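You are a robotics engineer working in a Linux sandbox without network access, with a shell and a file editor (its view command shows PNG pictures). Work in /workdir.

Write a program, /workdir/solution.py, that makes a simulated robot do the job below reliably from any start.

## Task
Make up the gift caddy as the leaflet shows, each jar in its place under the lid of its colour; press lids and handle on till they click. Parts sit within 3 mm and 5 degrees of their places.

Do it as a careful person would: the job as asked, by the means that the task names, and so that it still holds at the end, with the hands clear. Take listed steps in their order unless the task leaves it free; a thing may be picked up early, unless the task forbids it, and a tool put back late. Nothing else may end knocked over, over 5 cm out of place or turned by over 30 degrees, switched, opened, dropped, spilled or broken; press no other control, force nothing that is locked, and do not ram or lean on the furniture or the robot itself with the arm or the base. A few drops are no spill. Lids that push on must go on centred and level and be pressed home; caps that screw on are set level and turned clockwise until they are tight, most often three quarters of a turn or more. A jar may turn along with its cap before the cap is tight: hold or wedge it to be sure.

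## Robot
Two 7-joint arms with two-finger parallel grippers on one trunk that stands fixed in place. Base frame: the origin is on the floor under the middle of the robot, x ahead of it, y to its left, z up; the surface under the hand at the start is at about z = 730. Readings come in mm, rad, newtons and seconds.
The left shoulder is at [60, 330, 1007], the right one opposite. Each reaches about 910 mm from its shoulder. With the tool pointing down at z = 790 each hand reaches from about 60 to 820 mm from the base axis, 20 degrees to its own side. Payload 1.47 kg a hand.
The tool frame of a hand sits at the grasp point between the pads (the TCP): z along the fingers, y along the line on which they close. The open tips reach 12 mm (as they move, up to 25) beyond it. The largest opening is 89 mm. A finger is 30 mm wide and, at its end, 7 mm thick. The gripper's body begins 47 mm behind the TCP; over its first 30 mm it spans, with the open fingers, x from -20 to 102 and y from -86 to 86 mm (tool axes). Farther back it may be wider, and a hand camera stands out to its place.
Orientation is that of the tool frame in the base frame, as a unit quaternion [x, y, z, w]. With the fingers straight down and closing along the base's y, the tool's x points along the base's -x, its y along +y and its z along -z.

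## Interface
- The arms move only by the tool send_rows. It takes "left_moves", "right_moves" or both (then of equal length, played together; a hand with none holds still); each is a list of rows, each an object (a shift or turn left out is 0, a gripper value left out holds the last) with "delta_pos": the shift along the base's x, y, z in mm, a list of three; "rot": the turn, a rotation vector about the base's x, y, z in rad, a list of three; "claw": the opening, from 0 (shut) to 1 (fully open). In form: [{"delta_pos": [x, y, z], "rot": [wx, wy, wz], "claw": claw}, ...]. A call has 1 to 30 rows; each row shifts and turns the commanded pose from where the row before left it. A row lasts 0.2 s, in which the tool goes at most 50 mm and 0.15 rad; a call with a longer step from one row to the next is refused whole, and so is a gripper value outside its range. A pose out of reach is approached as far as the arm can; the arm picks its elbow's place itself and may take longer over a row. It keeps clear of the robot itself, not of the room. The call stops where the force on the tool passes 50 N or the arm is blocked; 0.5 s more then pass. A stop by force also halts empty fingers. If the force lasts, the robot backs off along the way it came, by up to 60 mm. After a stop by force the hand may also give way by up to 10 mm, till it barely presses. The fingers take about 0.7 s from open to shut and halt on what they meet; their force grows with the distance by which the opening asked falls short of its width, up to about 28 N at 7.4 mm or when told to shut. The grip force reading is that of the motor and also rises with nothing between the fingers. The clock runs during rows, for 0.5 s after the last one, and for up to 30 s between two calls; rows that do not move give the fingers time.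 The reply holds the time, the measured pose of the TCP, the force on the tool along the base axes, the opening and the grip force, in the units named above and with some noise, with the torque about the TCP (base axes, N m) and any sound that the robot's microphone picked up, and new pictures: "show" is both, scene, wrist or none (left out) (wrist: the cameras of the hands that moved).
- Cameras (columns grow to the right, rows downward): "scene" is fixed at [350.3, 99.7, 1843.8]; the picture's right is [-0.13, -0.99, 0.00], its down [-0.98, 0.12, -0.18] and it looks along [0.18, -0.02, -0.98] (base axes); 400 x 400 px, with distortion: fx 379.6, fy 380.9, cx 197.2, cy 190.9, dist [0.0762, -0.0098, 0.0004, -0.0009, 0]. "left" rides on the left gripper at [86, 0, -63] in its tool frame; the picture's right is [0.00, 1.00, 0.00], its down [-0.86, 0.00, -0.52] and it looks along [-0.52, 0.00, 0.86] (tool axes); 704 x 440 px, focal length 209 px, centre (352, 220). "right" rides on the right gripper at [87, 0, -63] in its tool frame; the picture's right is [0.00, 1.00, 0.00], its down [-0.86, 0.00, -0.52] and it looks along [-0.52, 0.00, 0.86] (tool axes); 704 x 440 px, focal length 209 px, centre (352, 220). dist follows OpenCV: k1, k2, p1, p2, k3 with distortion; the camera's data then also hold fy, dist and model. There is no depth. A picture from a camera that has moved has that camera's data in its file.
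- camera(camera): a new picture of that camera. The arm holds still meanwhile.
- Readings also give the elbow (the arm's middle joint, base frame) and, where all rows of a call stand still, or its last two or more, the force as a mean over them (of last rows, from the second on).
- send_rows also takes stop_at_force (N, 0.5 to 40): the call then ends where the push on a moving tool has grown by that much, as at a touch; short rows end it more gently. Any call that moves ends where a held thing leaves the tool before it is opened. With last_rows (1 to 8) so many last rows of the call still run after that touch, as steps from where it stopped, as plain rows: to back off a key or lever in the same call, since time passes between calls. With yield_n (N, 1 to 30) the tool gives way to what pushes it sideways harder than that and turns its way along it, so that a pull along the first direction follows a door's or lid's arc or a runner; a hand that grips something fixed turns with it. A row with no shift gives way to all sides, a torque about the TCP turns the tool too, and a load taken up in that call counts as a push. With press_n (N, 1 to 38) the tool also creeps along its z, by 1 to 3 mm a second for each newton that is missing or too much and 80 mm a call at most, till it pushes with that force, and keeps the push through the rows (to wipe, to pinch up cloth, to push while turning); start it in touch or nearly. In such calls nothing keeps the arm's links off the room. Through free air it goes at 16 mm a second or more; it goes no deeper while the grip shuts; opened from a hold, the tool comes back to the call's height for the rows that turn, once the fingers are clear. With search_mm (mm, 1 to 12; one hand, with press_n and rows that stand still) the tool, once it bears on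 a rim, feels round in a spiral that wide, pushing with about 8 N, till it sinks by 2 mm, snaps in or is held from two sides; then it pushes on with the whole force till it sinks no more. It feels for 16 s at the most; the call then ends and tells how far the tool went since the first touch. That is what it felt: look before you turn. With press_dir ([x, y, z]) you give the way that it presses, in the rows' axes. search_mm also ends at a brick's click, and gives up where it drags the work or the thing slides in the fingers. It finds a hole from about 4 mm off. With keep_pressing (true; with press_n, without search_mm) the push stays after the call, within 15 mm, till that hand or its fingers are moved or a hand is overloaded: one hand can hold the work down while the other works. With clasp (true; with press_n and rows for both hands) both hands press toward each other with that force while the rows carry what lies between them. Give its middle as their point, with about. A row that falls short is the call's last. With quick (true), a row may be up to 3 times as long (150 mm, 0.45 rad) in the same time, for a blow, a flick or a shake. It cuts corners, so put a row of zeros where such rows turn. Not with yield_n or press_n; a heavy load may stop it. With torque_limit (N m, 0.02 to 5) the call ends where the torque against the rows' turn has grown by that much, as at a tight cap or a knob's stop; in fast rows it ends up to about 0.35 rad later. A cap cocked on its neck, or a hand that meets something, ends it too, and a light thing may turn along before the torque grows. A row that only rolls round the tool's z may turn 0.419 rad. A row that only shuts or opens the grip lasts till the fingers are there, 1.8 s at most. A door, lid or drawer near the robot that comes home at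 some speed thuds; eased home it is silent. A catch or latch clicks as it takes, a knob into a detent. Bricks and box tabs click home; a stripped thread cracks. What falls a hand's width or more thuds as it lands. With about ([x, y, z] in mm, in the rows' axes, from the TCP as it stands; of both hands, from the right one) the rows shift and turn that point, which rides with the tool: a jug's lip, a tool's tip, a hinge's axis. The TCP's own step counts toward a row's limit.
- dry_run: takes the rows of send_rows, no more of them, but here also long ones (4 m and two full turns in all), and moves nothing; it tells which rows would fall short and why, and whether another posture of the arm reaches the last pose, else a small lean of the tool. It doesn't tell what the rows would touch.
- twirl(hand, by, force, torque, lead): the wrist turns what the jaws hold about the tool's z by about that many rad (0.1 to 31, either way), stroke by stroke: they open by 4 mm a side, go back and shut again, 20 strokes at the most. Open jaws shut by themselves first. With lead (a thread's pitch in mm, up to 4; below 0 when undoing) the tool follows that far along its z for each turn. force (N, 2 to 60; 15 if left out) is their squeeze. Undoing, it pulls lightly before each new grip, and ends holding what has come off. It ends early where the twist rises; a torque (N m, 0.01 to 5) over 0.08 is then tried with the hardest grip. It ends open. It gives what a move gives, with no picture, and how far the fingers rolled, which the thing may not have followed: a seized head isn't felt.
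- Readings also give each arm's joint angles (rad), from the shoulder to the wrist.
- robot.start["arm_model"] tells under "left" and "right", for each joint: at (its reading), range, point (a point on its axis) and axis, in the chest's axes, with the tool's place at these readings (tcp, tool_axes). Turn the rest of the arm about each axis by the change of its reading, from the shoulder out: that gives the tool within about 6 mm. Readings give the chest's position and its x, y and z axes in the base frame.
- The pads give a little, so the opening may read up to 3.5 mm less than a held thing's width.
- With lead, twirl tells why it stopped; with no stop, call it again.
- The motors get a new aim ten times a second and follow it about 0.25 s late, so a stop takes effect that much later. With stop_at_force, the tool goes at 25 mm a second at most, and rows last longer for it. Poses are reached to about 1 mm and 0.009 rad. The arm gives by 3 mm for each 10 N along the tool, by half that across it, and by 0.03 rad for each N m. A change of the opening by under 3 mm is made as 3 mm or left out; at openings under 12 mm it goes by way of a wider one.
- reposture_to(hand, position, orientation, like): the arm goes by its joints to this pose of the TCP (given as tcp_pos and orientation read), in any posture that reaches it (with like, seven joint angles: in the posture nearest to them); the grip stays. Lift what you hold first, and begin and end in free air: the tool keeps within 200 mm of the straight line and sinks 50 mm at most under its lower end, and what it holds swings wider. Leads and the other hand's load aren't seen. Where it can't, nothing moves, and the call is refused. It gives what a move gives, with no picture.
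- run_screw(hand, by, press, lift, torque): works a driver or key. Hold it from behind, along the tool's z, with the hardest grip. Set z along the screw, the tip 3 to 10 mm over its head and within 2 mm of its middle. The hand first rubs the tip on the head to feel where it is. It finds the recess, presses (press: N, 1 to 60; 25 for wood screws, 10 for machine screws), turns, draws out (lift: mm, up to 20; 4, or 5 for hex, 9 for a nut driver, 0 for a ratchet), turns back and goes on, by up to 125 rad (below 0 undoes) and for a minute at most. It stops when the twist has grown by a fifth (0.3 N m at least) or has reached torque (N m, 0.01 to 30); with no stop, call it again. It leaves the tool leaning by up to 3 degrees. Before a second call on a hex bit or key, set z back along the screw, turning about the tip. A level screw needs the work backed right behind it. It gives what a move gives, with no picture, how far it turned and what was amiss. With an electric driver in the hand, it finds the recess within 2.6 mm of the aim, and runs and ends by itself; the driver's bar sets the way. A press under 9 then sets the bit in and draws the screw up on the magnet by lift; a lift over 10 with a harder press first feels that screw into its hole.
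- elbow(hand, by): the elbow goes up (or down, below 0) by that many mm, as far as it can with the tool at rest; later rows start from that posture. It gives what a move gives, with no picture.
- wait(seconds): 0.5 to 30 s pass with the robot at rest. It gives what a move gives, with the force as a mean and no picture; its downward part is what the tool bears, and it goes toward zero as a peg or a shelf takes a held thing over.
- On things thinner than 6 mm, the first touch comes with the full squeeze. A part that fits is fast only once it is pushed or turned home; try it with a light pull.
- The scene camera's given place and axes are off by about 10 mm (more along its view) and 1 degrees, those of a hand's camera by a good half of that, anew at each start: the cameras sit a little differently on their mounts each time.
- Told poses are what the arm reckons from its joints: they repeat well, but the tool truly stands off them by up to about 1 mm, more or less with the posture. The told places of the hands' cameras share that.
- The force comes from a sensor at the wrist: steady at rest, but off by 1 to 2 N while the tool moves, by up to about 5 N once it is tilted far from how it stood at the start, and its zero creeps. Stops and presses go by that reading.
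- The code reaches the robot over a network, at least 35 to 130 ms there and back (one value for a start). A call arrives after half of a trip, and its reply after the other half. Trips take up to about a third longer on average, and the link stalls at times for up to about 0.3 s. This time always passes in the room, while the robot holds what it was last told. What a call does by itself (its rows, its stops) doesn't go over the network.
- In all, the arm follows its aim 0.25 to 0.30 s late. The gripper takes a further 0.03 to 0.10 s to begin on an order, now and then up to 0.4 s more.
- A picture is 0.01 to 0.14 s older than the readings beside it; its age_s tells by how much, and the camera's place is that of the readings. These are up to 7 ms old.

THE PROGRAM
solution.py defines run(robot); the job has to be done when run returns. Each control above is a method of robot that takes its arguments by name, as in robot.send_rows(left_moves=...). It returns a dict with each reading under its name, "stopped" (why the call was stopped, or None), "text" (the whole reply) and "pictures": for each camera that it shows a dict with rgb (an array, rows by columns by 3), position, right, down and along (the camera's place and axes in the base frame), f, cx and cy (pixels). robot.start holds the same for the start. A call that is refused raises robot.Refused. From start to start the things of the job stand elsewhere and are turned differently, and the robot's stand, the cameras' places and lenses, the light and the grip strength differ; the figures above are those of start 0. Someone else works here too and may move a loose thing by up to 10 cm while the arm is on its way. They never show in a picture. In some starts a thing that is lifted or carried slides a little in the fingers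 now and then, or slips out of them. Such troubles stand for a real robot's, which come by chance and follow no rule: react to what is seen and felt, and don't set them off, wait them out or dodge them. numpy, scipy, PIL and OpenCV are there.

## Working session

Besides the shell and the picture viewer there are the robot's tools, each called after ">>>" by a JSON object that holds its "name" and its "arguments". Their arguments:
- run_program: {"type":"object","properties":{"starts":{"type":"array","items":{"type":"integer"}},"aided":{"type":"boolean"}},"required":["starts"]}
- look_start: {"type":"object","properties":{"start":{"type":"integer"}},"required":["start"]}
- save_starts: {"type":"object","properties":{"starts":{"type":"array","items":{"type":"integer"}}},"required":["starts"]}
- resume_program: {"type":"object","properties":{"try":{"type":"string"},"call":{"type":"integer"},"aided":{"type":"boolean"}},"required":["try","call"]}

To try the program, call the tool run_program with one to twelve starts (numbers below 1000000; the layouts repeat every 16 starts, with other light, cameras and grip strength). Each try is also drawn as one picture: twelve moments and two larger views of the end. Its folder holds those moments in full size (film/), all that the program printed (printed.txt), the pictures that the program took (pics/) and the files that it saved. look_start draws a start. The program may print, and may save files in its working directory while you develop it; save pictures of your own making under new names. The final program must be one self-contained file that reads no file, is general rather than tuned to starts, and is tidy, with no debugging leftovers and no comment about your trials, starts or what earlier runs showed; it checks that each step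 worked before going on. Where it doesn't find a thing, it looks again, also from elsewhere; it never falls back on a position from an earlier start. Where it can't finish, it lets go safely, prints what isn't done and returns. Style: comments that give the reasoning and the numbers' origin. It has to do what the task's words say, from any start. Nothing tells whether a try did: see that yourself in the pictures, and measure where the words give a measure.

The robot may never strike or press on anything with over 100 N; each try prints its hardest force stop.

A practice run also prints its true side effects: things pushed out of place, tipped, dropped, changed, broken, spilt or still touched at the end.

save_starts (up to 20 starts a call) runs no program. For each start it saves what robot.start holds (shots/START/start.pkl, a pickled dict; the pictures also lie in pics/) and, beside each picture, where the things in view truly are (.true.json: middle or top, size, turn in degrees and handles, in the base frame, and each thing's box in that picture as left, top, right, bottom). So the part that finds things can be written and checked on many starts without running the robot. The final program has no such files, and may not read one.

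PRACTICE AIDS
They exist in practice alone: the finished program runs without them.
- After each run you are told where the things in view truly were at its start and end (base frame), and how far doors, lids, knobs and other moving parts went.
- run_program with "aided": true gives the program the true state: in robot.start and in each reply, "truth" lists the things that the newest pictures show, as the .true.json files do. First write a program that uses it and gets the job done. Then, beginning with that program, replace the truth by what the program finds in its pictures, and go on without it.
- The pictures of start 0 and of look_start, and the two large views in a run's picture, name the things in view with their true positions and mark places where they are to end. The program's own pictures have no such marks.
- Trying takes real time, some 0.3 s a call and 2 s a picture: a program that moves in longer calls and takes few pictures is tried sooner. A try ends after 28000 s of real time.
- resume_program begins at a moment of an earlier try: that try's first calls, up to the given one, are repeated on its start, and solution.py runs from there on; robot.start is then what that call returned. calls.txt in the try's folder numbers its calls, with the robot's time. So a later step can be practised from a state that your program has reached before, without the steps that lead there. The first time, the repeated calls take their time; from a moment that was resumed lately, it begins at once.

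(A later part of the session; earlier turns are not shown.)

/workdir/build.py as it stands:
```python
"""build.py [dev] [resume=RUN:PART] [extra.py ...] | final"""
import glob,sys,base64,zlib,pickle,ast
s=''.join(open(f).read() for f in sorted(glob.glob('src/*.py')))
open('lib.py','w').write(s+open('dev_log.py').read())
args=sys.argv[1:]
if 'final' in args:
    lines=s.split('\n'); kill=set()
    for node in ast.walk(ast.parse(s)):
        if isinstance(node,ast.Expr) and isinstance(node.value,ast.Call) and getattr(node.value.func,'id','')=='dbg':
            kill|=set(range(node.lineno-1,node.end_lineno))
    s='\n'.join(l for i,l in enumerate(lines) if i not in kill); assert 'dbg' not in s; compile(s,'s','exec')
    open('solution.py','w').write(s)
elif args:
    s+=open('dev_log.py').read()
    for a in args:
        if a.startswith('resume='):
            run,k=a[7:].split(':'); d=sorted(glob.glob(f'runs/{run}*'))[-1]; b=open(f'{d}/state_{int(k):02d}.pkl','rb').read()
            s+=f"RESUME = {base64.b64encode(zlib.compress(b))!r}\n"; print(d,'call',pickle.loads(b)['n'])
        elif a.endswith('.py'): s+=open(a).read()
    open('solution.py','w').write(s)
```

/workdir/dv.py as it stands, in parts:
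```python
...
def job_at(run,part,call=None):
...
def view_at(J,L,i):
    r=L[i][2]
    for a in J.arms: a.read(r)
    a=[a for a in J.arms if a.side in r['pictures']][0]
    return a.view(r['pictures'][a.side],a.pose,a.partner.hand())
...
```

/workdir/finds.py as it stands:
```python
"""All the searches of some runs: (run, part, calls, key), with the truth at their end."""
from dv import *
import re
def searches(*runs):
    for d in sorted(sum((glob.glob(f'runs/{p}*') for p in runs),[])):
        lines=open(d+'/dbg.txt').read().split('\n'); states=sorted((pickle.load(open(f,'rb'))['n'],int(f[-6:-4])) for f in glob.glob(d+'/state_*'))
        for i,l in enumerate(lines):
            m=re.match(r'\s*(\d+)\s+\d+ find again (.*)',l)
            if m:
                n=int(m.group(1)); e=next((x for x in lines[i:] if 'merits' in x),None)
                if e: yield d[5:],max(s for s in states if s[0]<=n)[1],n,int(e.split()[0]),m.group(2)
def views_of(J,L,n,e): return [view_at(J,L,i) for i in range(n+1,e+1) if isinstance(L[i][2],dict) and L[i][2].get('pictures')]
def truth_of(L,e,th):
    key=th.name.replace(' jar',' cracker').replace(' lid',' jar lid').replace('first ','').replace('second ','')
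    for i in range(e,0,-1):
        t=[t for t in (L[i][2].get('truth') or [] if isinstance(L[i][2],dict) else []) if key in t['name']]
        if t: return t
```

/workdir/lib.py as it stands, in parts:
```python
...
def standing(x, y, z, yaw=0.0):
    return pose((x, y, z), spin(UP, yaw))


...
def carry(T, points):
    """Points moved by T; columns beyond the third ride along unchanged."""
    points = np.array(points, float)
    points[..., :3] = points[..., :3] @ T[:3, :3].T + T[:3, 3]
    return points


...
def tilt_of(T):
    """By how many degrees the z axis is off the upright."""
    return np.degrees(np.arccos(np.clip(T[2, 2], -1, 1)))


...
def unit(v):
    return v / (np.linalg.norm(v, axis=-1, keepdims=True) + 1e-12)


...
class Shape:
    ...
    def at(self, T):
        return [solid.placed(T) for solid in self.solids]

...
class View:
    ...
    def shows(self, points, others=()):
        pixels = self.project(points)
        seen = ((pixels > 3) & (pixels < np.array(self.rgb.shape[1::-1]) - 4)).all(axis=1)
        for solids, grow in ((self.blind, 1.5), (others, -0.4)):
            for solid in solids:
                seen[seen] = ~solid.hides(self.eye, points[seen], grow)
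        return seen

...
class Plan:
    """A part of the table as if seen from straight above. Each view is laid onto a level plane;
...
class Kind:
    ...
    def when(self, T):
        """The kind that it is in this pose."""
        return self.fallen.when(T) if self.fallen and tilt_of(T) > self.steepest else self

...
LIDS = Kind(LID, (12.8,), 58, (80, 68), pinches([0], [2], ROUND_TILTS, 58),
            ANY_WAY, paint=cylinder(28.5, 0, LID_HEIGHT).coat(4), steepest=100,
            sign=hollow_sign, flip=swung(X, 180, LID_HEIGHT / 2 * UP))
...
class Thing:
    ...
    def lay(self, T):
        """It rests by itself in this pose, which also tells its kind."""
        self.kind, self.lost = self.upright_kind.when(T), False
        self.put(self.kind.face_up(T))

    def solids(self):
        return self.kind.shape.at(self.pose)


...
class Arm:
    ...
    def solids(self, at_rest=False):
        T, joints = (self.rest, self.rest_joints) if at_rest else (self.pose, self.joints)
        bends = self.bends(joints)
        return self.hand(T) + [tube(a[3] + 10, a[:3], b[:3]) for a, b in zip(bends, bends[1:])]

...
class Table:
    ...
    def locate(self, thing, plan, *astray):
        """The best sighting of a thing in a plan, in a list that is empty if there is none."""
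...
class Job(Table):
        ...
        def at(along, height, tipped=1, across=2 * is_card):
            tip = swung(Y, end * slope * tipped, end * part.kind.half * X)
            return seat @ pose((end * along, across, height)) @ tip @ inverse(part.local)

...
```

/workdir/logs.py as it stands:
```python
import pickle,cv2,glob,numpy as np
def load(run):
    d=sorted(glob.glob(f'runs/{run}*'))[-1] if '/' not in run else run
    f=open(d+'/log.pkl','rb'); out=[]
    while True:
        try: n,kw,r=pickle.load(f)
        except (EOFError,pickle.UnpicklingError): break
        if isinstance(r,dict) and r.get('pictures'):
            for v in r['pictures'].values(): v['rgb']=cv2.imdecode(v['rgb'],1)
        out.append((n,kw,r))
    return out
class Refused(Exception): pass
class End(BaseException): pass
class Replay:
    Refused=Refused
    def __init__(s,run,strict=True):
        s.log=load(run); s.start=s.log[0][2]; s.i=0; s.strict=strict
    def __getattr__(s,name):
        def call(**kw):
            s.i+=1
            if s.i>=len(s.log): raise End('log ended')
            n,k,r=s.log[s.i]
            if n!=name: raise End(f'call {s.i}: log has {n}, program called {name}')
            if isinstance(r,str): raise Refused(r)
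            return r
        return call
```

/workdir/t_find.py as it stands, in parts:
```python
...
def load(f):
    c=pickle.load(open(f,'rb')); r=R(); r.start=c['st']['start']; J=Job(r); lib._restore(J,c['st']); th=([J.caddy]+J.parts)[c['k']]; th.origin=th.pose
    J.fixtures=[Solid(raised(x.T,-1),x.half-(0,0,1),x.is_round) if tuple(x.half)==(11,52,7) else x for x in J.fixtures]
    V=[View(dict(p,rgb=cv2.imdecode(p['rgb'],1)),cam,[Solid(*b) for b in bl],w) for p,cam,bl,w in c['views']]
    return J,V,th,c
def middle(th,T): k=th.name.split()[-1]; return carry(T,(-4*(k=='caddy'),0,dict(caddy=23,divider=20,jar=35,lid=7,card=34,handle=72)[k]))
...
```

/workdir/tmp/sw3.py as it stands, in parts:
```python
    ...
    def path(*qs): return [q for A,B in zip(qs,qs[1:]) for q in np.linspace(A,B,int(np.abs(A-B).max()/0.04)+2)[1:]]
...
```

View /workdir/tmp/v.png

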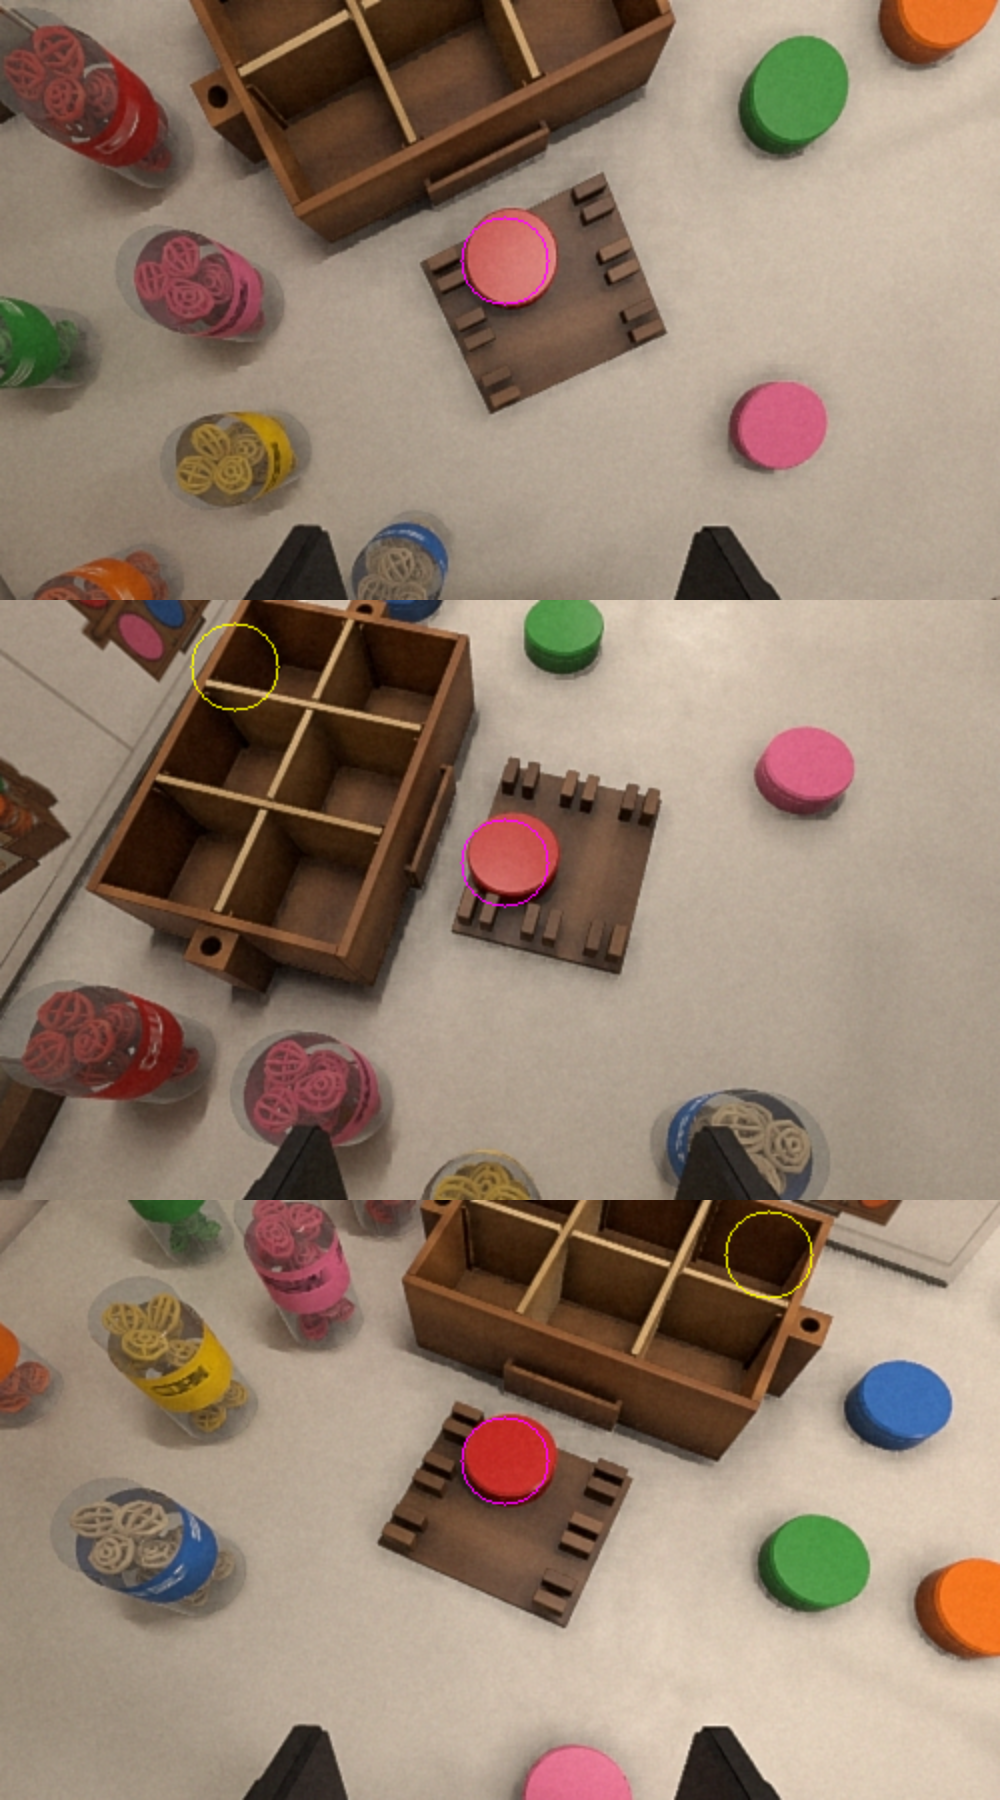

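```bash
cd /workdir && cat src/50_vision.py; cat src/62_reading.py | head -90
```

```text
# ---------------------------------------------------------------- pictures and edge fitting

def lookup(image, pixels):
    """Bilinear values of an image at an array of (column, row) places."""
    flat = pixels.reshape(-1, 2).astype(np.float32)
    # remap takes a table with fewer than 32767 rows and columns.
    table = np.resize(flat, (len(flat) // 512 + 1, 512, 2))
    values = cv2.remap(image, table, None, cv2.INTER_LINEAR, borderMode=cv2.BORDER_REPLICATE)
    return values.reshape(-1, *image.shape[2:])[:len(flat)].reshape(*pixels.shape[:-1], *image.shape[2:])


def tint(colours):
    """Colours as complex numbers: the angle is the hue, the size the saturation."""
    return colours @ np.exp(2j * np.pi / 3 * np.arange(3)) / (colours.max(axis=-1) + 1e-6)


class View:
    """A hand camera's picture, the camera's pose, the parts of the hand that stand in the picture,
    and the colour that the bare table has for this camera."""

    def __init__(self, picture, camera, blind=(), white=None):
        self.rgb, self.camera, self.blind, self.white = picture["rgb"], camera, list(blind), white
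        self.focal = picture["f"]
        # The told centre counts from the picture's corner, array indices from the first pixel's middle.
        self.centre = np.array([picture["cx"], picture["cy"]]) - 0.5
        self.smooth = cv2.GaussianBlur(self.rgb.astype(np.float32), (0, 0), 0.6)

    @property
    def eye(self):
        return self.camera[:3, 3]

    def project(self, points):
        local = (points - self.eye) @ self.camera[:3, :3]
        return self.centre + self.focal * local[..., :2] / np.maximum(local[..., 2:], 1e-3)

    def tints(self, points):
        return tint(lookup(self.smooth, self.project(points)) / self.white)

    def rays(self, pixels):
        """Unit rays through pixels, in the camera's own axes."""
        return unit(np.c_[(pixels - self.centre) / self.focal, np.ones(len(pixels))])

    def shows(self, points, others=()):
        pixels = self.project(points)
        seen = ((pixels > 3) & (pixels < np.array(self.rgb.shape[1::-1]) - 4)).all(axis=1)
        for solids, grow in ((self.blind, 1.5), (others, -0.4)):
            for solid in solids:
                seen[seen] = ~solid.hides(self.eye, points[seen], grow)
        return seen

    def depths(self, solids):
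        """How far each pixel sees until it meets one of the solids; 2 m at the most."""
        rows, columns = self.rgb.shape[:2]
        ends = carry(self.camera, 2000 * self.rays(np.mgrid[2:rows:4, 2:columns:4][::-1].reshape(2, -1).T))
        depths = 2000 * np.min([solid.entry(self.eye, ends, 1.5) for solid in solids], axis=0).astype(np.float32)
        nearest = cv2.erode(depths.reshape(rows // 4, -1), None)
        return cv2.resize(nearest, (columns, rows), interpolation=cv2.INTER_NEAREST)

    def clear(self):
        """1 at each pixel that the hand leaves free; 0 at the others and round the border."""
        return np.pad(self.depths(self.blind)[1:-1, 1:-1] == 2000, 1).astype(np.float32)

    def outline(self, edges, T):
        """Where the rows of an edge table lie for this view (base frame), and their directions."""
        points, ways, radii = carry(T, edges[:, :3]), edges[:, 3:6] @ T[:3, :3].T, edges[:, 6:]
        across = np.cross(ways, points - self.eye)
        sight = 1 - (radii / np.linalg.norm(across, axis=1, keepdims=True)) ** 2
        # A rod that is seen end-on has no outline along it; such rows get no direction.
        return points + radii * unit(across) / np.sqrt(np.maximum(sight, 0.1)), ways * (sight > 0.1)


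def nudge(freedom, amounts):
    """A small change of pose along the named freedoms (mm, degrees)."""
    change = dict.fromkeys(("x", "y", "z", "roll", "pitch", "yaw"), 0.0)
    change.update(zip(freedom, amounts))
    values = np.array(list(change.values()))
    return pose(values[:3], Rotation.from_rotvec(np.radians(values[3:])).as_matrix())


PROFILE_STEP = 0.5      # pixels
FAINT_EDGE = 0.035      # change of colour per pixel, as a share of the brightness, that counts half


def edge_profiles(shape, T, views, freedom, others, width):
    """For each visible edge point: how strong an edge the picture shows at each offset across
    it, and how many pixels it moves that way per unit of each freedom."""
    offsets = np.arange(-width, width + 0.1, PROFILE_STEP)
    solids = [solid.placed(T) for solid in shape.opaque] + list(others)
    strengths, slopes = [np.zeros((0, len(offsets) - 2))], [np.zeros((0, len(freedom)))]
    for view in views:
        points, ways = view.outline(shape.edges, T)
        along = view.project(points + ways) - view.project(points)
        # An edge seen nearly end-on covers too few pixels to count.
        seen = view.shows(points, solids) & (np.linalg.norm(along, axis=1) > 0.2)
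        if not seen.any():
            continue
        pixels, along = view.project(points[seen]), unit(along[seen])
        normals = along[:, ::-1] * (1, -1)
        across = pixels[:, None] + offsets[:, None] * normals[:, None]
        colours = sum(lookup(view.smooth, across + step * along[:, None]) for step in (-1, 0, 1)) / 3
        change = np.linalg.norm(colours[:, 2:] - colours[:, :-2], axis=2) / (2 * PROFILE_STEP)
        strengths.append(change / (np.linalg.norm(colours, axis=2).mean(axis=1, keepdims=True) + 60))
        moved = [view.project(view.outline(shape.edges[seen], T @ nudge(freedom, step))[0])
                 for step in 0.1 * np.eye(len(freedom))]
        slopes.append(np.array([((m - pixels) * normals).sum(axis=1) / 0.1 for m in moved]).T)
    return np.vstack(strengths), np.vstack(slopes)


def best_on_grid(strengths, slopes, spans):
    """The change of pose, each freedom within its span, that lays the most points on edges."""
    pace = np.sqrt((slopes ** 2).mean(axis=0)) + 1e-6
    # Steps of about 0.8 pixels, but no more than some 10000 trials in all.
    most = int(10000 ** (1 / len(spans))) // 2
    counts = np.clip(np.ceil(spans * pace / 0.8), 1, most).astype(int)
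    trials = np.array(list(itertools.product(*[np.linspace(-s, s, 2 * n + 1) for s, n in zip(spans, counts)])))
    thin = slice(None, None, len(slopes) // 500 + 1)
    scores = strengths[thin] / (strengths[thin] + FAINT_EDGE)
    columns = np.rint(trials @ slopes[thin].T / PROFILE_STEP).astype(int) + scores.shape[1] // 2
    total = scores[np.arange(len(scores)), np.clip(columns, 0, scores.shape[1] - 1)].mean(axis=1)
    # Of two equally good poses take the one nearer the guess.
    return trials[np.argmax(total - 0.01 * ((trials / spans) ** 2).sum(axis=1))]


def nearest_peaks(strengths):
    """Offset (pixels) and trust (0 to 1) of the edge that lies nearest the middle of each profile."""
    left, mid, right = strengths[:, :-2], strengths[:, 1:-1], strengths[:, 2:]
    offsets = (np.arange(mid.shape[1]) - mid.shape[1] // 2) * PROFILE_STEP
    trust = (mid >= left) * (mid > right) * mid ** 2 / (mid ** 2 + FAINT_EDGE ** 2)
    pick = np.arange(len(mid)), np.argmax(trust / (1 + offsets ** 2), axis=1)
    summit = (right - left) / (2 * (2 * mid - left - right) + 1e-9) * PROFILE_STEP
    return np.where(trust[pick] > 0, offsets[pick[1]] + summit[pick], 0), trust[pick]


def fit(shape, T, views, spans, others=()):
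    """Lays a shape's edges on the pictures' edges. spans tells, by freedom in the shape's own
    frame, how far the pose may be off. Gives the pose and its support: the share of the edges
    in view that the pictures bear out, 0 if too little is in view."""
    freedom, spans = list(spans), np.array(list(spans.values()), float)
    strengths, slopes = edge_profiles(shape, T, views, freedom, others, 2)
    if len(slopes) < 12:
        return T, 0.0
    width = min(40, int(np.percentile(np.abs(slopes) @ spans, 90)) + 2)
    amounts = best_on_grid(*edge_profiles(shape, T, views, freedom, others, width), spans)
    for tolerance in (1.0, 0.7, 0.5, 0.5):
        strengths, slopes = edge_profiles(shape, T @ nudge(freedom, amounts), views, freedom, others, 3)
        if len(slopes) < 12:
            return T, 0.0
        offsets, trust = nearest_peaks(strengths)
        weights = trust / (1 + (offsets / tolerance) ** 2) ** 2
        # A freedom that the pictures hardly show stays near the guess.
        hold = 4 / spans ** 2
        normal = slopes.T @ (slopes * weights[:, None]) + np.diag(hold)
        amounts = amounts + np.linalg.solve(normal, slopes.T @ (weights * offsets) - hold * amounts)
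    return T @ nudge(freedom, amounts), float(np.mean(trust * (np.abs(offsets) < 0.8)))


# ---------------------------------------------------------------- reading the pictures

# For each colour, with the table taken as white: its hue in degrees (red 0, green 120), how far that
# may be off, and the saturation that sets it apart from the wood. The dividers' pale wood has a hue
# of 36, more where it is overexposed; the caddy's dark wood has 26.
COLOURS = dict(red=(1, 20, 0.4), orange=(23, 20, 0.6), yellow=(50, 20, 0.55), green=(124, 20, 0.2),
               blue=(-140, 20, 0.2), pink=(-28, 20, 0.2), pale=(48, 17, 0.13))


def white_of(views):
    """The colour of the table, which is mostly bare, in the view where it is least shaded."""
    spots = np.array(list(itertools.product(range(330, 850, 20), range(-450, 450, 20), [TABLE])))
    colours = (lookup(view.smooth, view.project(spots[view.shows(spots)])) for view in views)
    return max((np.median(seen, axis=0) for seen in colours), key=sum)


def tint_at(paint, T, views, solids):
    """The prevailing tint of a thing's paint at T; a patch counts only in the views that see it,
    and not just edge-on."""
    points, facing = carry(T, paint[:, :3]), unit(paint[:, 3:]) @ T[:3, :3].T
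    seen = [view.shows(points, solids) & ((unit(view.eye - points) * facing).sum(axis=1) > 0.2) for view in views]
    tints = np.concatenate([view.tints(points)[patches] for view, patches in zip(views, seen)])
    return np.median(tints.real) + 1j * np.median(tints.imag) if len(tints) else 0j


def mismatch(found, colour):
    """Below 1 if a tint passes for that colour; a nearly grey one passes for none."""
    hue, slack, _ = COLOURS[colour]
    return abs(wrapped(np.degrees(np.angle(found)) - hue)) / slack + 4 * (abs(found) < 0.14)


class Silhouette:
    """Tells where a thing of one colour lies, however it has fallen: where its paint covers the most
    pixels of that colour in the views, and the fewest others that no known solid accounts for."""

    def __init__(self, paint, colour, views, solids):
        self.middle = paint[:, :3].mean(axis=0)
        self.rng, self.views, self.maps = np.random.default_rng(0), views, []
        self.paint = self.rng.permutation(paint - (*self.middle, 0, 0, 0)).astype(np.float32)
        for view in views:
            tints = tint(cv2.GaussianBlur(view.smooth, (0, 0), 0.6) / view.white)
            has = (mismatch(tints, colour) < 1) & (np.abs(tints) > COLOURS[colour][2])
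            self.maps.append(np.dstack([has * view.clear, ~has, view.depths(solids) * view.clear]))

    def discount(self, points):
        """The colour won't count where it may be that of another thing, given by its points."""
        for view, layers in zip(self.views, self.maps):
            own = np.ones(layers.shape[:2], np.float32)
            cv2.fillConvexPoly(own, cv2.convexHull(view.project(points).clip(-2000, 2000).astype(np.int32)), 0)
            layers[..., 0] *= cv2.erode(own, None)

    def covers(self, places, turns, blur=0.5, patches=None):
        """The score of each pose of the thing's middle. On blurred pictures a thin thing would drown
        in its surroundings, so these count the less against it."""
        points, facing = (self.paint[:patches, i:i + 3] @ turns.as_matrix().swapaxes(1, 2) for i in (0, 3))
        # It rests on the table, or at most on a jar in the caddy.
        places[:, 2] = np.clip(places[:, 2], TABLE - points[..., 2].min(axis=1), TABLE + 80 + self.middle[2])
        points, total = points + places[:, None], 0
        for view, layers in zip(self.views, self.maps):
            layers = np.dstack([cv2.GaussianBlur(layers[..., :2], (0, 0), blur), layers[..., 2]])
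            pro, contra, depths = lookup(layers, view.project(points)).transpose(2, 0, 1)
            sight = view.eye - points
            far = np.linalg.norm(sight, axis=2)
            votes = pro * (far < depths + 8 * blur + 6) - contra / (1 + blur) * (far < depths + 3)
            total += (votes * (facing * sight).sum(axis=2).clip(0) / far ** 3).sum(axis=1)
        return total

    def score(self, T):
        return self.covers(carry(T, [self.middle]), Rotation.from_matrix([T[:3, :3]]))[0]

    def search(self, low, high):
        """The best poses over a part of the table. Random poses climb by random steps, at first on
        blurred pictures and with few patches; the steps shrink, and the worse poses drop out."""
        spots = self.rng.uniform((*low, TABLE), (*high, TABLE + 100), (int(np.prod(np.subtract(high, low))), 3))
        likely = sum(lookup(layers[..., 0], view.project(spots)) for view, layers in zip(self.views, self.maps))
        places, turns = spots[np.argsort(-likely)[:4000]], Rotation.random(4000, self.rng)
        keep, levers = np.argsort(-self.covers(places, turns, 5, 80)), self.paint[:, :3].std(axis=0) @ (1 - np.eye(3))
        for count, reach in zip(np.geomspace(120, 6, 24).astype(int), np.geomspace(20, 2, 24)):
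            tries = np.repeat(keep[:count], 32)
            # Each pose also competes as it is.
            steps = self.rng.normal(size=(len(tries), 6)) * reach * self.rng.random((len(tries), 6)) ** 2
            steps[::32] = 0
            turns = turns[tries]
            places = places[tries] + turns.apply(steps[:, :3])
            turns = turns * Rotation.from_rotvec(steps[:, 3:] / levers)
            scores = self.covers(places, turns, reach / 4, 9000 // count).reshape(count, -1)
            keep = (32 * np.arange(count) + scores.argmax(axis=1))[np.argsort(-scores.max(axis=1))]
        return [pose(places[i] - turns[i].apply(self.middle), turns[i].as_matrix()) for i in keep]
```

```bash
cd /workdir && ls tmp/cases | head -50; ls tmp/cases | wc -l; grep -l "cases" tmp/*.py *.py; ls *.py; cat src/65_things.py | sed -n 1,159p
```

```text
022_start17_052.pkl
022_start17_162.pkl
022_start17_187.pkl
022_start25_128.pkl
022_start28_118.pkl
022_start28_182.pkl
023_start20_114.pkl
023_start20_129.pkl
023_start20_157.pkl
023_start20_206.pkl
023_start20_214.pkl
023_start20_222.pkl
023_start20_230.pkl
023_start20_238.pkl
023_start25_111.pkl
023_start25_164.pkl
023_start25_201.pkl
023_start33_108.pkl
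023_start34_138.pkl
023_start34_167.pkl
023_start34_177.pkl
023_start35_113.pkl
024_start16_189.pkl
024_start19_109.pkl
024_start21_194.pkl
024_start21_237.pkl
024_start21_273.pkl
024_start21_291.pkl
024_start22_131.pkl
024_start22_155.pkl
024_start22_184.pkl
024_start22_249.pkl
024_start22_293.pkl
024_start27_132.pkl
024_start27_172.pkl
024_start27_184.pkl
024_start27_284.pkl
024_start27_300.pkl
024_start27_319.pkl
024_start27_372.pkl
025_start16_114.pkl
025_start16_140.pkl
025_start16_157.pkl
025_start16_203.pkl
025_start16_217.pkl
025_start16_231.pkl
025_start16_245.pkl
025_start16_259.pkl
025_start16_273.pkl
025_start16_287.pkl
193
tmp/cand.py
tmp/h5.py
tmp/q.py
mkcases.py
t_find.py
t_loc.py
t_up.py
ba.py
build.py
cases.py
common.py
dev_log.py
dv.py
ed.py
ev.py
exp.py
finds.py
kin.py
lib.py
logs.py
mc.py
mcd.py
mkcases.py
mkworlds.py
mkworlds2.py
ortho.py
rp.py
show.py
solution.py
survey_tmp.py
sv.py
t_bias.py
t_cal.py
t_col.py
t_find.py
t_fing.py
t_foot.py
t_id.py
t_inhand.py
t_loc.py
t_lying.py
t_map.py
t_plan.py
t_search.py
t_shape.py
t_shape2.py
t_show.py
t_slide.py
t_slips.py
t_tmp.py
t_tmp2.py
t_track.py
t_up.py
tl.py
tr.py
x_cfg.py
x_drop.py
x_rack.py
x_start.py


# ---------------------------------------------------------------- kinds of things

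# A fit's support from which on a thing counts as seen, and that which will do just where it is expected.
SURE, FAINT = 0.4, 0.25


@dataclasses.dataclass
class Kind:
    shape: Shape
    levels: tuple               # heights of the level edges by which it is searched for
    width: int                  # between the pads
    gaps: tuple = ()            # the opening to come with, and the one to let go with
    grasps: list = ()           # the tool's poses in its frame
    turns: list = (pose(),)     # the turns that leave it the same
    leans: list = (pose(),)     # how it may give way when it is gripped
    half: float = 0.0           # of a flat part: half its length
    paint: np.ndarray = None    # the patches that show its colour
    sure: float = SURE          # the support with which it counts as seen, also a little off its known place
    sign: object = None         # tells from the views if a pose is right, rather than that pose flipped
    flip: np.ndarray = None
    steepest: float = 42.0      # tilted by more degrees than this, it has fallen over
    fallen: "Kind" = None       # what it is when it has fallen over
    spare: "Kind" = None        # the same thing in another grip, for getting it out of a tight spot
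    lies: np.ndarray = None     # of a fallen kind: its axes when it lies flat
    rolls: tuple = (0, 180)     # of a fallen kind: the turns about its own z (degrees) that leave it the same
    righted: list = ()          # of a fallen round kind: the poses on the table to which one grip can turn it
    sink: float = 0.0           # how far the tips press on beyond the grasp, to feel the table

    @property
    def is_round(self):
        return len(self.turns) > 2

    @property
    def rests(self):
        """Some poses in which it can be set on the table as it is."""
        rest = pose() if self.lies is None else self.shape.resting(self.lies)
        return [rest] if self.is_round else [turn @ rest for turn in ANY_WAY[::3]]

    def when(self, T):
        """The kind that it is in this pose."""
        return self.fallen.when(T) if self.fallen and tilt_of(T) > self.steepest else self

    def as_gripped(self, T):
        """The poses that it may take as the pads close on it. A flat part that leans is straightened,
        and slides up between them by as much as its foot would sink."""
        ways = [T @ lean for lean in self.leans]
        if self.lies is None and not self.is_round and tilt_of(T) > 8:
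            axis, pivot = unit(np.cross(T[:3, 2], UP)), carry(T, 0.75 * self.levels[0] * UP)
            straightened = [swung(axis, share * min(tilt_of(T), 36), pivot) @ T for share in (0.5, 1)]
            ways += [way @ pose((T - way)[2, 3] / way[2, 2] * UP) for way in straightened]
        return ways

    def face_up(self, T):
        """Of the poses in which a fallen thing is the same, the one that its grasps are meant for."""
        if self.lies is None:
            return T
        return max((T @ standing(0, 0, 0, roll) for roll in self.rolls), key=lambda T: T[2, :3] @ self.lies[2])

    def right_way(self, T, views):
        if not self.sign:
            return self.face_up(T)
        return max(self.face_up(T), self.face_up(T @ self.flip), key=lambda T: self.sign(T, views))


ANY_WAY = [standing(0, 0, 0, yaw) for yaw in range(-180, 180, 15)]
ROUND_TILTS = (-16, -8, 0, 8, 15, 22, 30, 38, 46, 53, 60)
BOTH_WAYS = [pose(), standing(0, 0, 0, 180)]


def pinches(offsets, levels, tilts, width, yaws=(0,)):
    return [pinch(x, level, yaw, tilt, width)
            for x, level, tilt, yaw in itertools.product(offsets, levels, tilts, yaws)]


# The fingers lean to reach far. On a jar they stay 2 mm above the caddy's rim, on a lid 2 mm above
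# the table. A short divider is taken beside its middle, where the long one will cross it; the card
# near an end, so that the finger behind it finds room between two lids.
JARS = Kind(JAR, (JAR_HEIGHT, *BAND), 54, (78, 64), pinches([0], [RIM - FLOOR + 2], (*ROUND_TILTS, 67), 54),
            ANY_WAY, paint=cylinder(JAR_RADIUS + 0.3, *BAND).coat(4, (0, 1)))
LIDS = Kind(LID, (12.8,), 58, (80, 68), pinches([0], [2], ROUND_TILTS, 58),
            ANY_WAY, paint=cylinder(28.5, 0, LID_HEIGHT).coat(4), steepest=100,
            sign=hollow_sign, flip=swung(X, 180, LID_HEIGHT / 2 * UP))
LONG, SHORT = (
    Kind(shape, (40,), 4, (28, 20), pinches(offsets, (10, 20), (0, 12, 24, 36, 46), 4), BOTH_WAYS, half=half,
         paint=shape.solids[0].coat(4))
    for shape, offsets, half in ((LONG_DIVIDER, (0, -58, 58), 105), (SHORT_DIVIDER, (-26, 26), 69)))
CARDS = Kind(CARD, (68,), 3, (24, 13), pinches((-28, 28), [58], (0,), 3, (0, 180)),
             leans=[swung(X, lean, 63 * UP) for lean in (0, -6, -10, -13, 6, 10, 13)], half=35,
             sign=print_sign, flip=BOTH_WAYS[1])
HANDLES = Kind(HANDLE, (BAR,), 16, (50, 40), pinches((0, -25), [BAR - 19], (0, 15, 30, 45, 55, 65, 72), 16),
               BOTH_WAYS, half=123, paint=HANDLE.solids[-1].coat(4))
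# The caddy is taken by an end wall, beside the handle's socket.
WALL_PINCHES = [end @ pose(109 * Y) @ grasp for end in BOTH_WAYS
                for grasp in pinches((-34, 34), [18], (-8, -4, 0, 4, 8), 6, (0, 180))]
CADDIES = Kind(CADDY, (RIM,), 6, (30, 26), WALL_PINCHES, half=134, sure=0.5, sign=pocket_sign, flip=BOTH_WAYS[1])


def can_fall(kind, lies, where, grasps, **changes):
    """Tells how a kind is taken when it has fallen over; the grasps count from a height on its own axis."""
    grasps = [pose(where * UP, lies.T) @ grasp for grasp in grasps]
    kind.fallen = dataclasses.replace(kind, **dict(lies=lies, levels=(), turns=[pose()], grasps=grasps) | changes)


def edge_pinches(inner, outer):
    """Grasps across a divider's long edges, beside where the other hand will take it over. They are
    also rolled, for one that lies aslant; toward its top edge only at an end and with the camera
    outward, or the other hand would find no room."""
    return [pose(axes=spin(X, roll)) @ pinch(x, level - 20 * np.sin(np.radians(abs(roll))), yaw, 0, 40)
            for roll, level in itertools.product((0, -14, 14, -28, 28), (-0.8, 0.5))
            for x, yaw in itertools.product((-outer, -inner, inner, outer), (0, 180))
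            if roll <= 0 or x == (-outer if yaw else outer)]


# An edge pinch would buckle the card, so the card is taken up only where it still stands or leans.
for divider, offsets in ((LONG, (42, 88)), (SHORT, (20, 52))):
    can_fall(divider, spin(X, 90), 20, edge_pinches(*offsets), width=40, gaps=(53, 53), sink=6,
             flip=swung(X, 180, 20 * UP), sign=functools.partial(notch_sign, divider.shape))
can_fall(HANDLES, spin(X, 90), BAR, pinches((-25, 25), [-5], (0, 15, 30), 16, (0, 180)), gaps=(36, 36))
can_fall(JARS, spin(Y, 90), 38, pinches((0, -12), [-15], (0, -10, -20, -32, -44, 15, 30), 54, (0, 180)),
         shape=LYING_JAR, gaps=(74, 68), rolls=range(360), sign=foot_sign, flip=swung(X, 180, np.mean(BAND) * UP),
         steepest=138, righted=ANY_WAY)
# What is upside down is first set on its side. A lid's top then faces the robot, from where it can be taken again.
can_fall(JARS.fallen, spin(X, 180), JAR_HEIGHT, pinches([0], [RIM - FLOOR + 2], (0, 30, 46, 58, 67, -25), 54),
         shape=UPTURNED_JAR, gaps=JARS.gaps, turns=ANY_WAY, rolls=[0], sign=None, righted=JARS.fallen.rests)
can_fall(LIDS, spin(X, 180), LID_HEIGHT, pinches([0], [2], (0, 30, 46, 58, -25), 58), turns=ANY_WAY,
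         righted=[turn @ LID.resting(spin(Y, -90), 0.8) for turn in ANY_WAY[8:17]])
# A jar that has rolled against something is taken by its ends. The pads reach 17 mm past its axis,
# so that they bear on the rim of its mouth.
JARS.fallen.spare = dataclasses.replace(JARS.fallen, width=70, gaps=(88, 82), grasps=[
    pose(JAR_HEIGHT / 2 * UP, spin(Y, 90).T @ tool_axes(yaw, tilt)) @ pose((17 - tip_length(70)) * UP)
    for yaw in (90, -90) for tilt in (0, 15, 30, 45, 58, -15)])


class Thing:
    """A part of the kit. It stands by itself, or rides with a parent: a hand, the caddy, a jar."""

    def __init__(self, name, kind, seat=None, colour=None):
        self.name, self.seat, self.colour = name, seat, colour
        self.kind = self.upright_kind = kind
        self.parent, self.local, self.origin = None, None, None
        self.lost = self.done = False
        self.futile = []        # the directions in which it has been dragged in vain

    @property
    def pose(self):
        return self.parent.pose @ self.local if self.parent else self.local

    def put(self, T, parent=None):
        self.parent, self.local = parent, inverse(parent.pose) @ T if parent else T

    def lay(self, T):
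        """It rests by itself in this pose, which also tells its kind."""
        self.kind, self.lost = self.upright_kind.when(T), False
        self.put(self.kind.face_up(T))

    def solids(self):
        return self.kind.shape.at(self.pose)
```

```bash
cd /workdir && cat t_loc.py cases.py mkcases.py; ls tmp/*.txt; head -5 tmp/l1.txt
```

```text
from cases import *
import time,sys
LOG=[]
lib.dbg=lambda *a,**k: LOG.append(' '.join(map(str,a)))
ims=[]
for k in map(int,sys.argv[1:]):
    J,V,th,c=case(k); last=th.pose[:3,3]; part=J.parts.index(th)
    plan=Plan(V,last[:2]-250,last[:2]+250); LOG.clear(); t=time.time()
    if k==3: J.locate(J.lids[3],plan,th); LOG.clear()
    ok=J.locate(th,plan); mid=carry(th.pose,(20 if part<3 else 35 if part<9 else 7 if part<15 else 72)*UP)
    print(k,ok,f'{time.time()-t:.0f}s',mid-c,round(tilt_of(th.pose)),len(LOG),' '.join([l.split()[-1][1:] if 'cand' in l else l[8:].replace('np.float64','').replace('0.','.').replace('(','').replace(')','').replace(',','') for l in LOG]),flush=True)
    ims+=[draw(v,[(th.kind.shape,th.pose)],size=300) for v in (V*2)[:3]]
    pickle.dump(th.pose,open(f'tmp/loc{k}.pkl','wb'))
grid(ims,3,'a'+sys.argv[1])
from dv import *
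# run, part, calls, true centre
CASES=[('020_start28',1,(63,65,67),(596,87,748)),('020_start30',1,(66,68,70),(533,79,748)),('020_start17',4,(121,123),(691,377,757)),
       ('019_start25',3,(115,117,119),(396,129,757)),('018_start28',2,(83,85),(479,79,734)),
       ('021_start28',0,49,(594,79,766)),('021_start30',0,50,(690,96,780)),('021_start30',0,62,(690,96,780)),('021_start30',1,99,(627,67,749)),
       ('021_start19',0,50,(622,82,744)),('021_start21',0,50,(668,76,779)),('021_start21',1,86,(582,70,748)),('021_start21',2,140,(482,69,740)),
       ('022_start28',16,(399,401,405),(665,-180,735)),('022_start25',4,128,(762,537,765))]
def case(k):
    run,part,calls,c=CASES[k]; J,L=job_at(run,part)
    if isinstance(calls,int): calls=[i for i in range(calls-5,calls+1) if isinstance(L[i][2],dict) and L[i][2].get('pictures')][-3:]
    V=[view_at(J,L,i) for i in calls]; th=J.parts[part]; th.origin=th.pose
    key='long' if part==0 else 'short' if part<3 else th.colour+(' cracker' if part<9 else ' jar lid') if part<15 else th.name
    tr=[t for t in L[calls[-1]][2]['truth'] if key in t['name']]
    if tr: c=min(tr,key=lambda t:np.linalg.norm(np.subtract(t['centre'],c)))['centre']
    return J,V,th,np.array(c,float)
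CASES+=[('023_start34',3,(134,136,138),(641,240,757))]
from finds import *
import sys,os
for run,part,n,e,name in searches(*sys.argv[1:]):
    f=f'tmp/cases/{run}_{e:03d}.pkl'
    if os.path.exists(f): continue
    try:
        if globals().get('key')!=(run,part): J0,L=job_at(run,part); key=(run,part)
        J,own=J0,[J0.caddy]+J0.parts; th=next(t for t in own if t.name==name); V=views_of(J,L,n,e); tr=truth_of(L,e,th)
    except Exception as x: print('skip',run,n,repr(x)[:60]); continue
    if not tr or not V: print('no truth',run,n,name); continue
    st=lib._state(J); st['start']=dict(J.robot.start,pictures={h: dict(position=[0,0,0],right=X,down=Y,along=UP) for h in('left','right')})
    for i,t in enumerate(own):
        u=truth_of(L,e,t) if t in J.jars+J.lids and t is not th and not t.parent else None
        if u and not u[0].get('tilt') and np.linalg.norm(t.pose[:2,3]-u[0]['centre'][:2])>12 and (t in J.lids or abs(u[0]['centre'][2]-765)<3): st['things'][i]=(None,standing(*u[0]['centre'][:2],TABLE))
    looked=np.mean([v.eye+v.camera[:3,2]*(TABLE+20-v.eye[2])/v.camera[2,2] for v in V[:3]],axis=0)
    plain=lambda S:[(s.T,s.half,s.is_round) for s in S]
    pickle.dump(dict(st=st,k=own.index(th),truth=tr,looked=looked,views=[(dict(rgb=cv2.imencode('.png',v.rgb)[1],f=v.focal,cx=v.centre[0]+.5,cy=v.centre[1]+.5),v.camera,plain(v.blind),v.white) for v in V]),open(f,'wb'))
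tmp/a.txt
tmp/b.txt
tmp/base.txt
tmp/e038.txt
tmp/e039.txt
tmp/e040.txt
tmp/f0.txt
tmp/f1.txt
tmp/l1.txt
tmp/m0.txt
tmp/m1.txt
tmp/mc_a.txt
tmp/mc_b.txt
tmp/mcd.txt
tmp/mcj.txt
tmp/mcj2.txt
tmp/mcl.txt
tmp/new.txt
tmp/o0.txt
tmp/o1.txt
tmp/o2.txt
tmp/p0.txt
tmp/p1.txt
tmp/rp1.txt
tmp/rp2.txt
0 True 10s [ 0.5  0.2 -0.7] 89 14  [612.6  93.1 756.7] [10. 10. 10. 10. 10. 10.] .54 .58 .61 .59 .49 .53 .62 .53 .74 .68 .55 .68  [.32 .36 .36 .38 .46 .48 .5 .51 .51 .57 .57 .63]
1 True 9s [-1.4  0.4  0.2] 88 14  [515.3  81.8 754.4] [10. 10. 10. 10.  99.  99.] .76 .85 .84 .76 .84 .76 .83 .75 .84 .77 .84 .76  [.61 .63 .64 .7 .71 .72]
2 True 6s [-0.7  0.7 -2.7] 87 15 .05  [661.4 336.3 756.7] [10. 10.  99.  99.  99.  99.] .75 .78 .74 .78 .73 .77 .74 .73 .74 .7 .76 .73  [.62 .64 .65 .65 .65 .65 .66 .67 .67 .68 .69 .7]
3 True 11s [0.6 0.2 0.4] 86 21 .11 .12 .17 .16 .13 .19 .14  [437.4  98.5 759.7] [10. 10. 10.  99.  99.  99.] .67 .67 .69 .67 .66 .67 .65 .66 .68 .67 .68 .68  [.55 .55 .55 .56 .56 .56 .56 .56 .57 .57 .57 .57]
4 True 7s [-0.2 -0.1  0.2] 94 14  [50.   8.7 739.4] [10. 10. 10. 10. 10.  99.] .62 .55 .6 .54 .59 .6 .7 .62 .71 .62 .73 .61  [.44 .45 .49 .49 .49 .5 .51 .52 .52 .6 .61 .63]
```

```bash
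cd /workdir && cat t_find.py; cat dv.py finds.py; head -5 tmp/f0.txt; wc -l tmp/f0.txt tmp/f1.txt
```

```text
"""t_find.py PATTERN [-v] [-d] [-0|-1] [kind]: the finder on saved searches"""
from dv import *
import sys,time
def load(f):
    c=pickle.load(open(f,'rb')); r=R(); r.start=c['st']['start']; J=Job(r); lib._restore(J,c['st']); th=([J.caddy]+J.parts)[c['k']]; th.origin=th.pose
    J.fixtures=[Solid(raised(x.T,-1),x.half-(0,0,1),x.is_round) if tuple(x.half)==(11,52,7) else x for x in J.fixtures]
    V=[View(dict(p,rgb=cv2.imdecode(p['rgb'],1)),cam,[Solid(*b) for b in bl],w) for p,cam,bl,w in c['views']]
    return J,V,th,c
def middle(th,T): k=th.name.split()[-1]; return carry(T,(-4*(k=='caddy'),0,dict(caddy=23,divider=20,jar=35,lid=7,card=34,handle=72)[k]))
if __name__=='__main__':
  A=sys.argv[1:]; lib.dbg=lambda *a,**k: print('     ',*a) if '-v' in A else None
  F=sorted(sum((glob.glob(f'tmp/cases/*{p}*') for p in A if p[0].isdigit() or p[0]=='_'),[])); ims=[]; kinds=[a for a in A if a.isalpha()]; good=0
  for f in F[('-1' in A)::1+('-0' in A or '-1' in A)]:
    J,V,th,c=load(f)
    if kinds and th.name.split()[-1] not in kinds: continue
    t=time.time(); plan=Plan(V,c['looked'][:2]-250,c['looked'][:2]+250); [j.__setattr__('done',bool(j.parent)) for j in J.jars]; m=0
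    for m,T in J.locate(th,plan): th.lay(T)
    mid=middle(th,th.pose)
    tr=min(c['truth'],key=lambda t:np.linalg.norm(mid-t['centre'])); e=np.linalg.norm(mid-tr['centre']); dt=tilt_of(th.pose)-tr.get('tilt',tilt_of(th.pose))
    bad=not m or e>5 or abs(dt)>8; good+=not bad
    if bad or '-a' in A or m<0.5: print(f[10:-4].replace('start',''),th.name,tuple(map(int,tr['centre'])),tr.get('tilt'),f'm {float(m):.2f} e {e:.0f} tilt {tilt_of(th.pose):.0f} {time.time()-t:.0f}s','BAD'*int(bad),int(np.linalg.norm((mid-c['looked'])[:2])),flush=True)
    if '-d' in A: ims+=[draw(v,[(th.kind.shape,th.pose)],size=300,pad=40) for v in (V*3)[:3]]
  print('good',good)
  if ims: grid(ims,6 if len(ims)>3 else 3)
import logs,pickle,glob,numpy as np,lib
from sv import *
np.set_printoptions(precision=1,suppress=True,linewidth=190)
lib.dbg=lambda *a,**k: print('   dbg',*a)
class R:
    Refused=Exception
def job_at(run,part,call=None):
    d=sorted(glob.glob(f'runs/{run}*'))[-1]; L=logs.load(d); st=pickle.load(open(f'{d}/state_{part:02d}.pkl','rb'))
    r=R(); r.start=dict(L[0][2],**st['start']); off=0
    if L[0][2]['t']>1:
        r.start['pictures']={h: dict(position=[0,0,0],right=X,down=Y,along=UP) for h in('left','right')}
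        off=min(pickle.load(open(f,'rb'))['n'] for f in glob.glob(d+'/state_*'))
    J=Job(r); lib._restore(J,st); L=[None]*off+L
    for a in J.arms:
        if a.white is None and not off: a.white=white_of([view_at(J,L,i) for i in [i for i in range(1,45) if isinstance(L[i][2],dict) and list(L[i][2].get('pictures') or ())==[a.side]][:7]])
    for a in J.arms: a.read(L[call or st['n']][2])
    return J,L
def view_at(J,L,i):
    r=L[i][2]
    for a in J.arms: a.read(r)
    a=[a for a in J.arms if a.side in r['pictures']][0]
    return a.view(r['pictures'][a.side],a.pose,a.partner.hand())
def rows(L,i,side='left'):
    p=np.array(L[i-1][2][side+'_tcp_pos']); print('from',p)
    for row in L[i][1][side+'_moves']:
        p=p+row.get('delta_pos',0); print(p,np.degrees(row.get('rot',0)))
    r=L[i][2]; print('->',r[side+'_tcp_pos'],r[side+'_force'],r[side+'_joint angles'],r[side+'_elbow'],r['stopped'])
KINDS=dict(jar=JARS,lid=LIDS,card=CARDS,handle=HANDLES,caddy=CADDIES)
def fits(run,key):
    d=sorted(glob.glob(f'runs/{run}*'))[-1]; L=logs.load(d); f=open(d+'/fits.pkl','rb'); out=[]
    off=0 if L[0][2]['t']<1 else min(pickle.load(open(g,'rb'))['n'] for g in glob.glob(d+'/state_*'))
    while True:
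        try: r=pickle.load(f)
        except EOFError: break
        if not r['name'].endswith(key): continue
        r['views']=[View(L[n-off][2]['pictures'][side],cam,[Solid(*b) for b in blind]) for n,side,cam,blind in r['views'] if not r.update(n=n)]
        r['others']=[Solid(*b) for b in r['others']]; r['run']=run
        k=key.replace('jar','cracker'); h=dict(caddy=23,divider=20,cracker=35,lid=7,card=34,handle=72)[k]; r['mid']=np.array([-4*(k=='caddy'),0,h])
        c=[t for t in r['truth'] if k in t['name'] and (key not in('jar','lid') or r['name'].split()[0] in t['name'])]
        r['true']=min(c,key=lambda t:np.linalg.norm(carry(r['T'],r['mid'])-t['centre'])) if c else None
        out.append(r)
    return out
def redo(r,shape,spans=None):
    frame=r['T'] if r['frame'] is None else r['frame']; local=inverse(frame)@r['T']
    T,s=fit(shape.moved(local),frame,r['views'],spans or r['spans'],r['others']); T=T@local
    return T,s,(carry(T,r['mid'])-r['true']['centre'] if r['true'] else np.full(3,np.nan))
def world(s):
    st=pickle.load(open(f'tmp/world{s}.pkl','rb')); r=R(); r.start=dict(st['first'],pictures={h: dict(position=[0,0,0],right=X,down=Y,along=UP) for h in('left','right')})
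    J=Job(r); lib._restore(J,st)
    for a in J.arms: a.pose,a.joints,a.opening=a.rest,a.rest_joints,88.8
    return J
"""All the searches of some runs: (run, part, calls, key), with the truth at their end."""
from dv import *
import re
def searches(*runs):
    for d in sorted(sum((glob.glob(f'runs/{p}*') for p in runs),[])):
        lines=open(d+'/dbg.txt').read().split('\n'); states=sorted((pickle.load(open(f,'rb'))['n'],int(f[-6:-4])) for f in glob.glob(d+'/state_*'))
        for i,l in enumerate(lines):
            m=re.match(r'\s*(\d+)\s+\d+ find again (.*)',l)
            if m:
                n=int(m.group(1)); e=next((x for x in lines[i:] if 'merits' in x),None)
                if e: yield d[5:],max(s for s in states if s[0]<=n)[1],n,int(e.split()[0]),m.group(2)
def views_of(J,L,n,e): return [view_at(J,L,i) for i in range(n+1,e+1) if isinstance(L[i][2],dict) and L[i][2].get('pictures')]
def truth_of(L,e,th):
    key=th.name.replace(' jar',' cracker').replace(' lid',' jar lid').replace('first ','').replace('second ','')
    for i in range(e,0,-1):
        t=[t for t in (L[i][2].get('truth') or [] if isinstance(L[i][2],dict) else []) if key in t['name']]
        if t: return t
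022_17_052 caddy (732, 98, 753) 0 m 0.45 e 1 tilt 0 12s 
023_20_214 yellow jar (430, -94, 765) 180 m 0.44 e 0 tilt 0 5s BAD
023_20_230 yellow jar (430, -94, 765) 180 m 0.45 e 11 tilt 90 5s BAD
023_25_201 yellow jar (436, 241, 765) 180 m 0.46 e 1 tilt 180 6s 
023_34_138 red jar (641, 240, 757) 90 m 0.70 e 17 tilt 90 12s BAD
  14 tmp/f0.txt
  10 tmp/f1.txt
  24 total
```

```bash
cd /workdir && python build.py && cat > tmp/share.py <<'E'
import sys; sys.path.insert(0,'.')
from t_find import *
lib.dbg=lambda *a,**k: None
def share(th,T,V,J):
    k=th.upright_kind.when(T); P=k.paint
    if P is None: return -1
    pts,fac=carry(T,P[:,:3]),unit(P[:,3:])@T[:3,:3].T; S=k.shape.at(T)+J.solids(th)
    return sum((v.shows(pts,S)&((unit(v.eye-pts)*fac).sum(axis=1)>0.2)).sum() for v in V)/len(P)
if __name__=='__main__':
  F=sorted(glob.glob('tmp/cases/*'))[int(sys.argv[1])::2]
  for f in F:
    try:
        J,V,th,c=load(f); plan=Plan(V,c['looked'][:2]-250,c['looked'][:2]+250); [j.__setattr__('done',bool(j.parent)) for j in J.jars]; m=0; s=-1
        for m,T in J.locate(th,plan): s=share(th,T,V,J); th.lay(T)
        mid=middle(th,th.pose); tr=min(c['truth'],key=lambda t:np.linalg.norm(mid-t['centre'])); e=np.linalg.norm(mid-tr['centre']); dt=tilt_of(th.pose)-tr.get('tilt',tilt_of(th.pose))
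        print(f[10:-4],th.name.replace(' ','_'),len(V),f'm {float(m):.2f} e {e:.0f} share {s:.3f}','BAD' if (not m or e>5 or abs(dt)>8) else 'ok',flush=True)
    except Exception as x: print(f,'ERR',repr(x)[:80],flush=True)
E
cat > tmp/s42.py <<'E'
import sys; sys.path.insert(0,'.'); sys.path.insert(0,'tmp')
from share import *
J,L=job_at('042_start0',2); 
for p in J.dividers: p.local,p.parent=p.seat,J.caddy
V=[view_at(J,L,i) for i in (116,118,122)]; th=J.lids[0]; th.origin=th.pose
plan=Plan(V,(329,-159),(829,341))
for m,T in J.locate(th,plan): print(m,T[:3,3],share(th,T,V,J),share(th,T@LIDS.flip,V,J))
print(share(th,standing(579,91,734),V,J))
E
OMP_NUM_THREADS=1 python tmp/s42.py; (OMP_NUM_THREADS=1 python tmp/share.py 0 > tmp/sh0.txt & OMP_NUM_THREADS=1 python tmp/share.py 1 > tmp/sh1.txt; wait) ; cat tmp/sh0.txt tmp/sh1.txt | wc -l
```

```text
0.6324829576663211 [808.7 -10.3 744. ] 0.12608695652173912 0.12608695652173912
1.1797101449275362
Still running in the background as job /tmp/bash_jobs.1000/3371cdc71efd (pid 18744).
```

```bash
cd /workdir; cat /tmp/bash_jobs.1000/3371cdc71efd/rc 2>/dev/null; ps aux | grep share.py | head; cat tmp/sh0.txt tmp/sh1.txt | wc -l
```

```text
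0
agent    18904  0.0  0.0   4324  2676 ?        S    15:19   0:00 grep share.py
193
```

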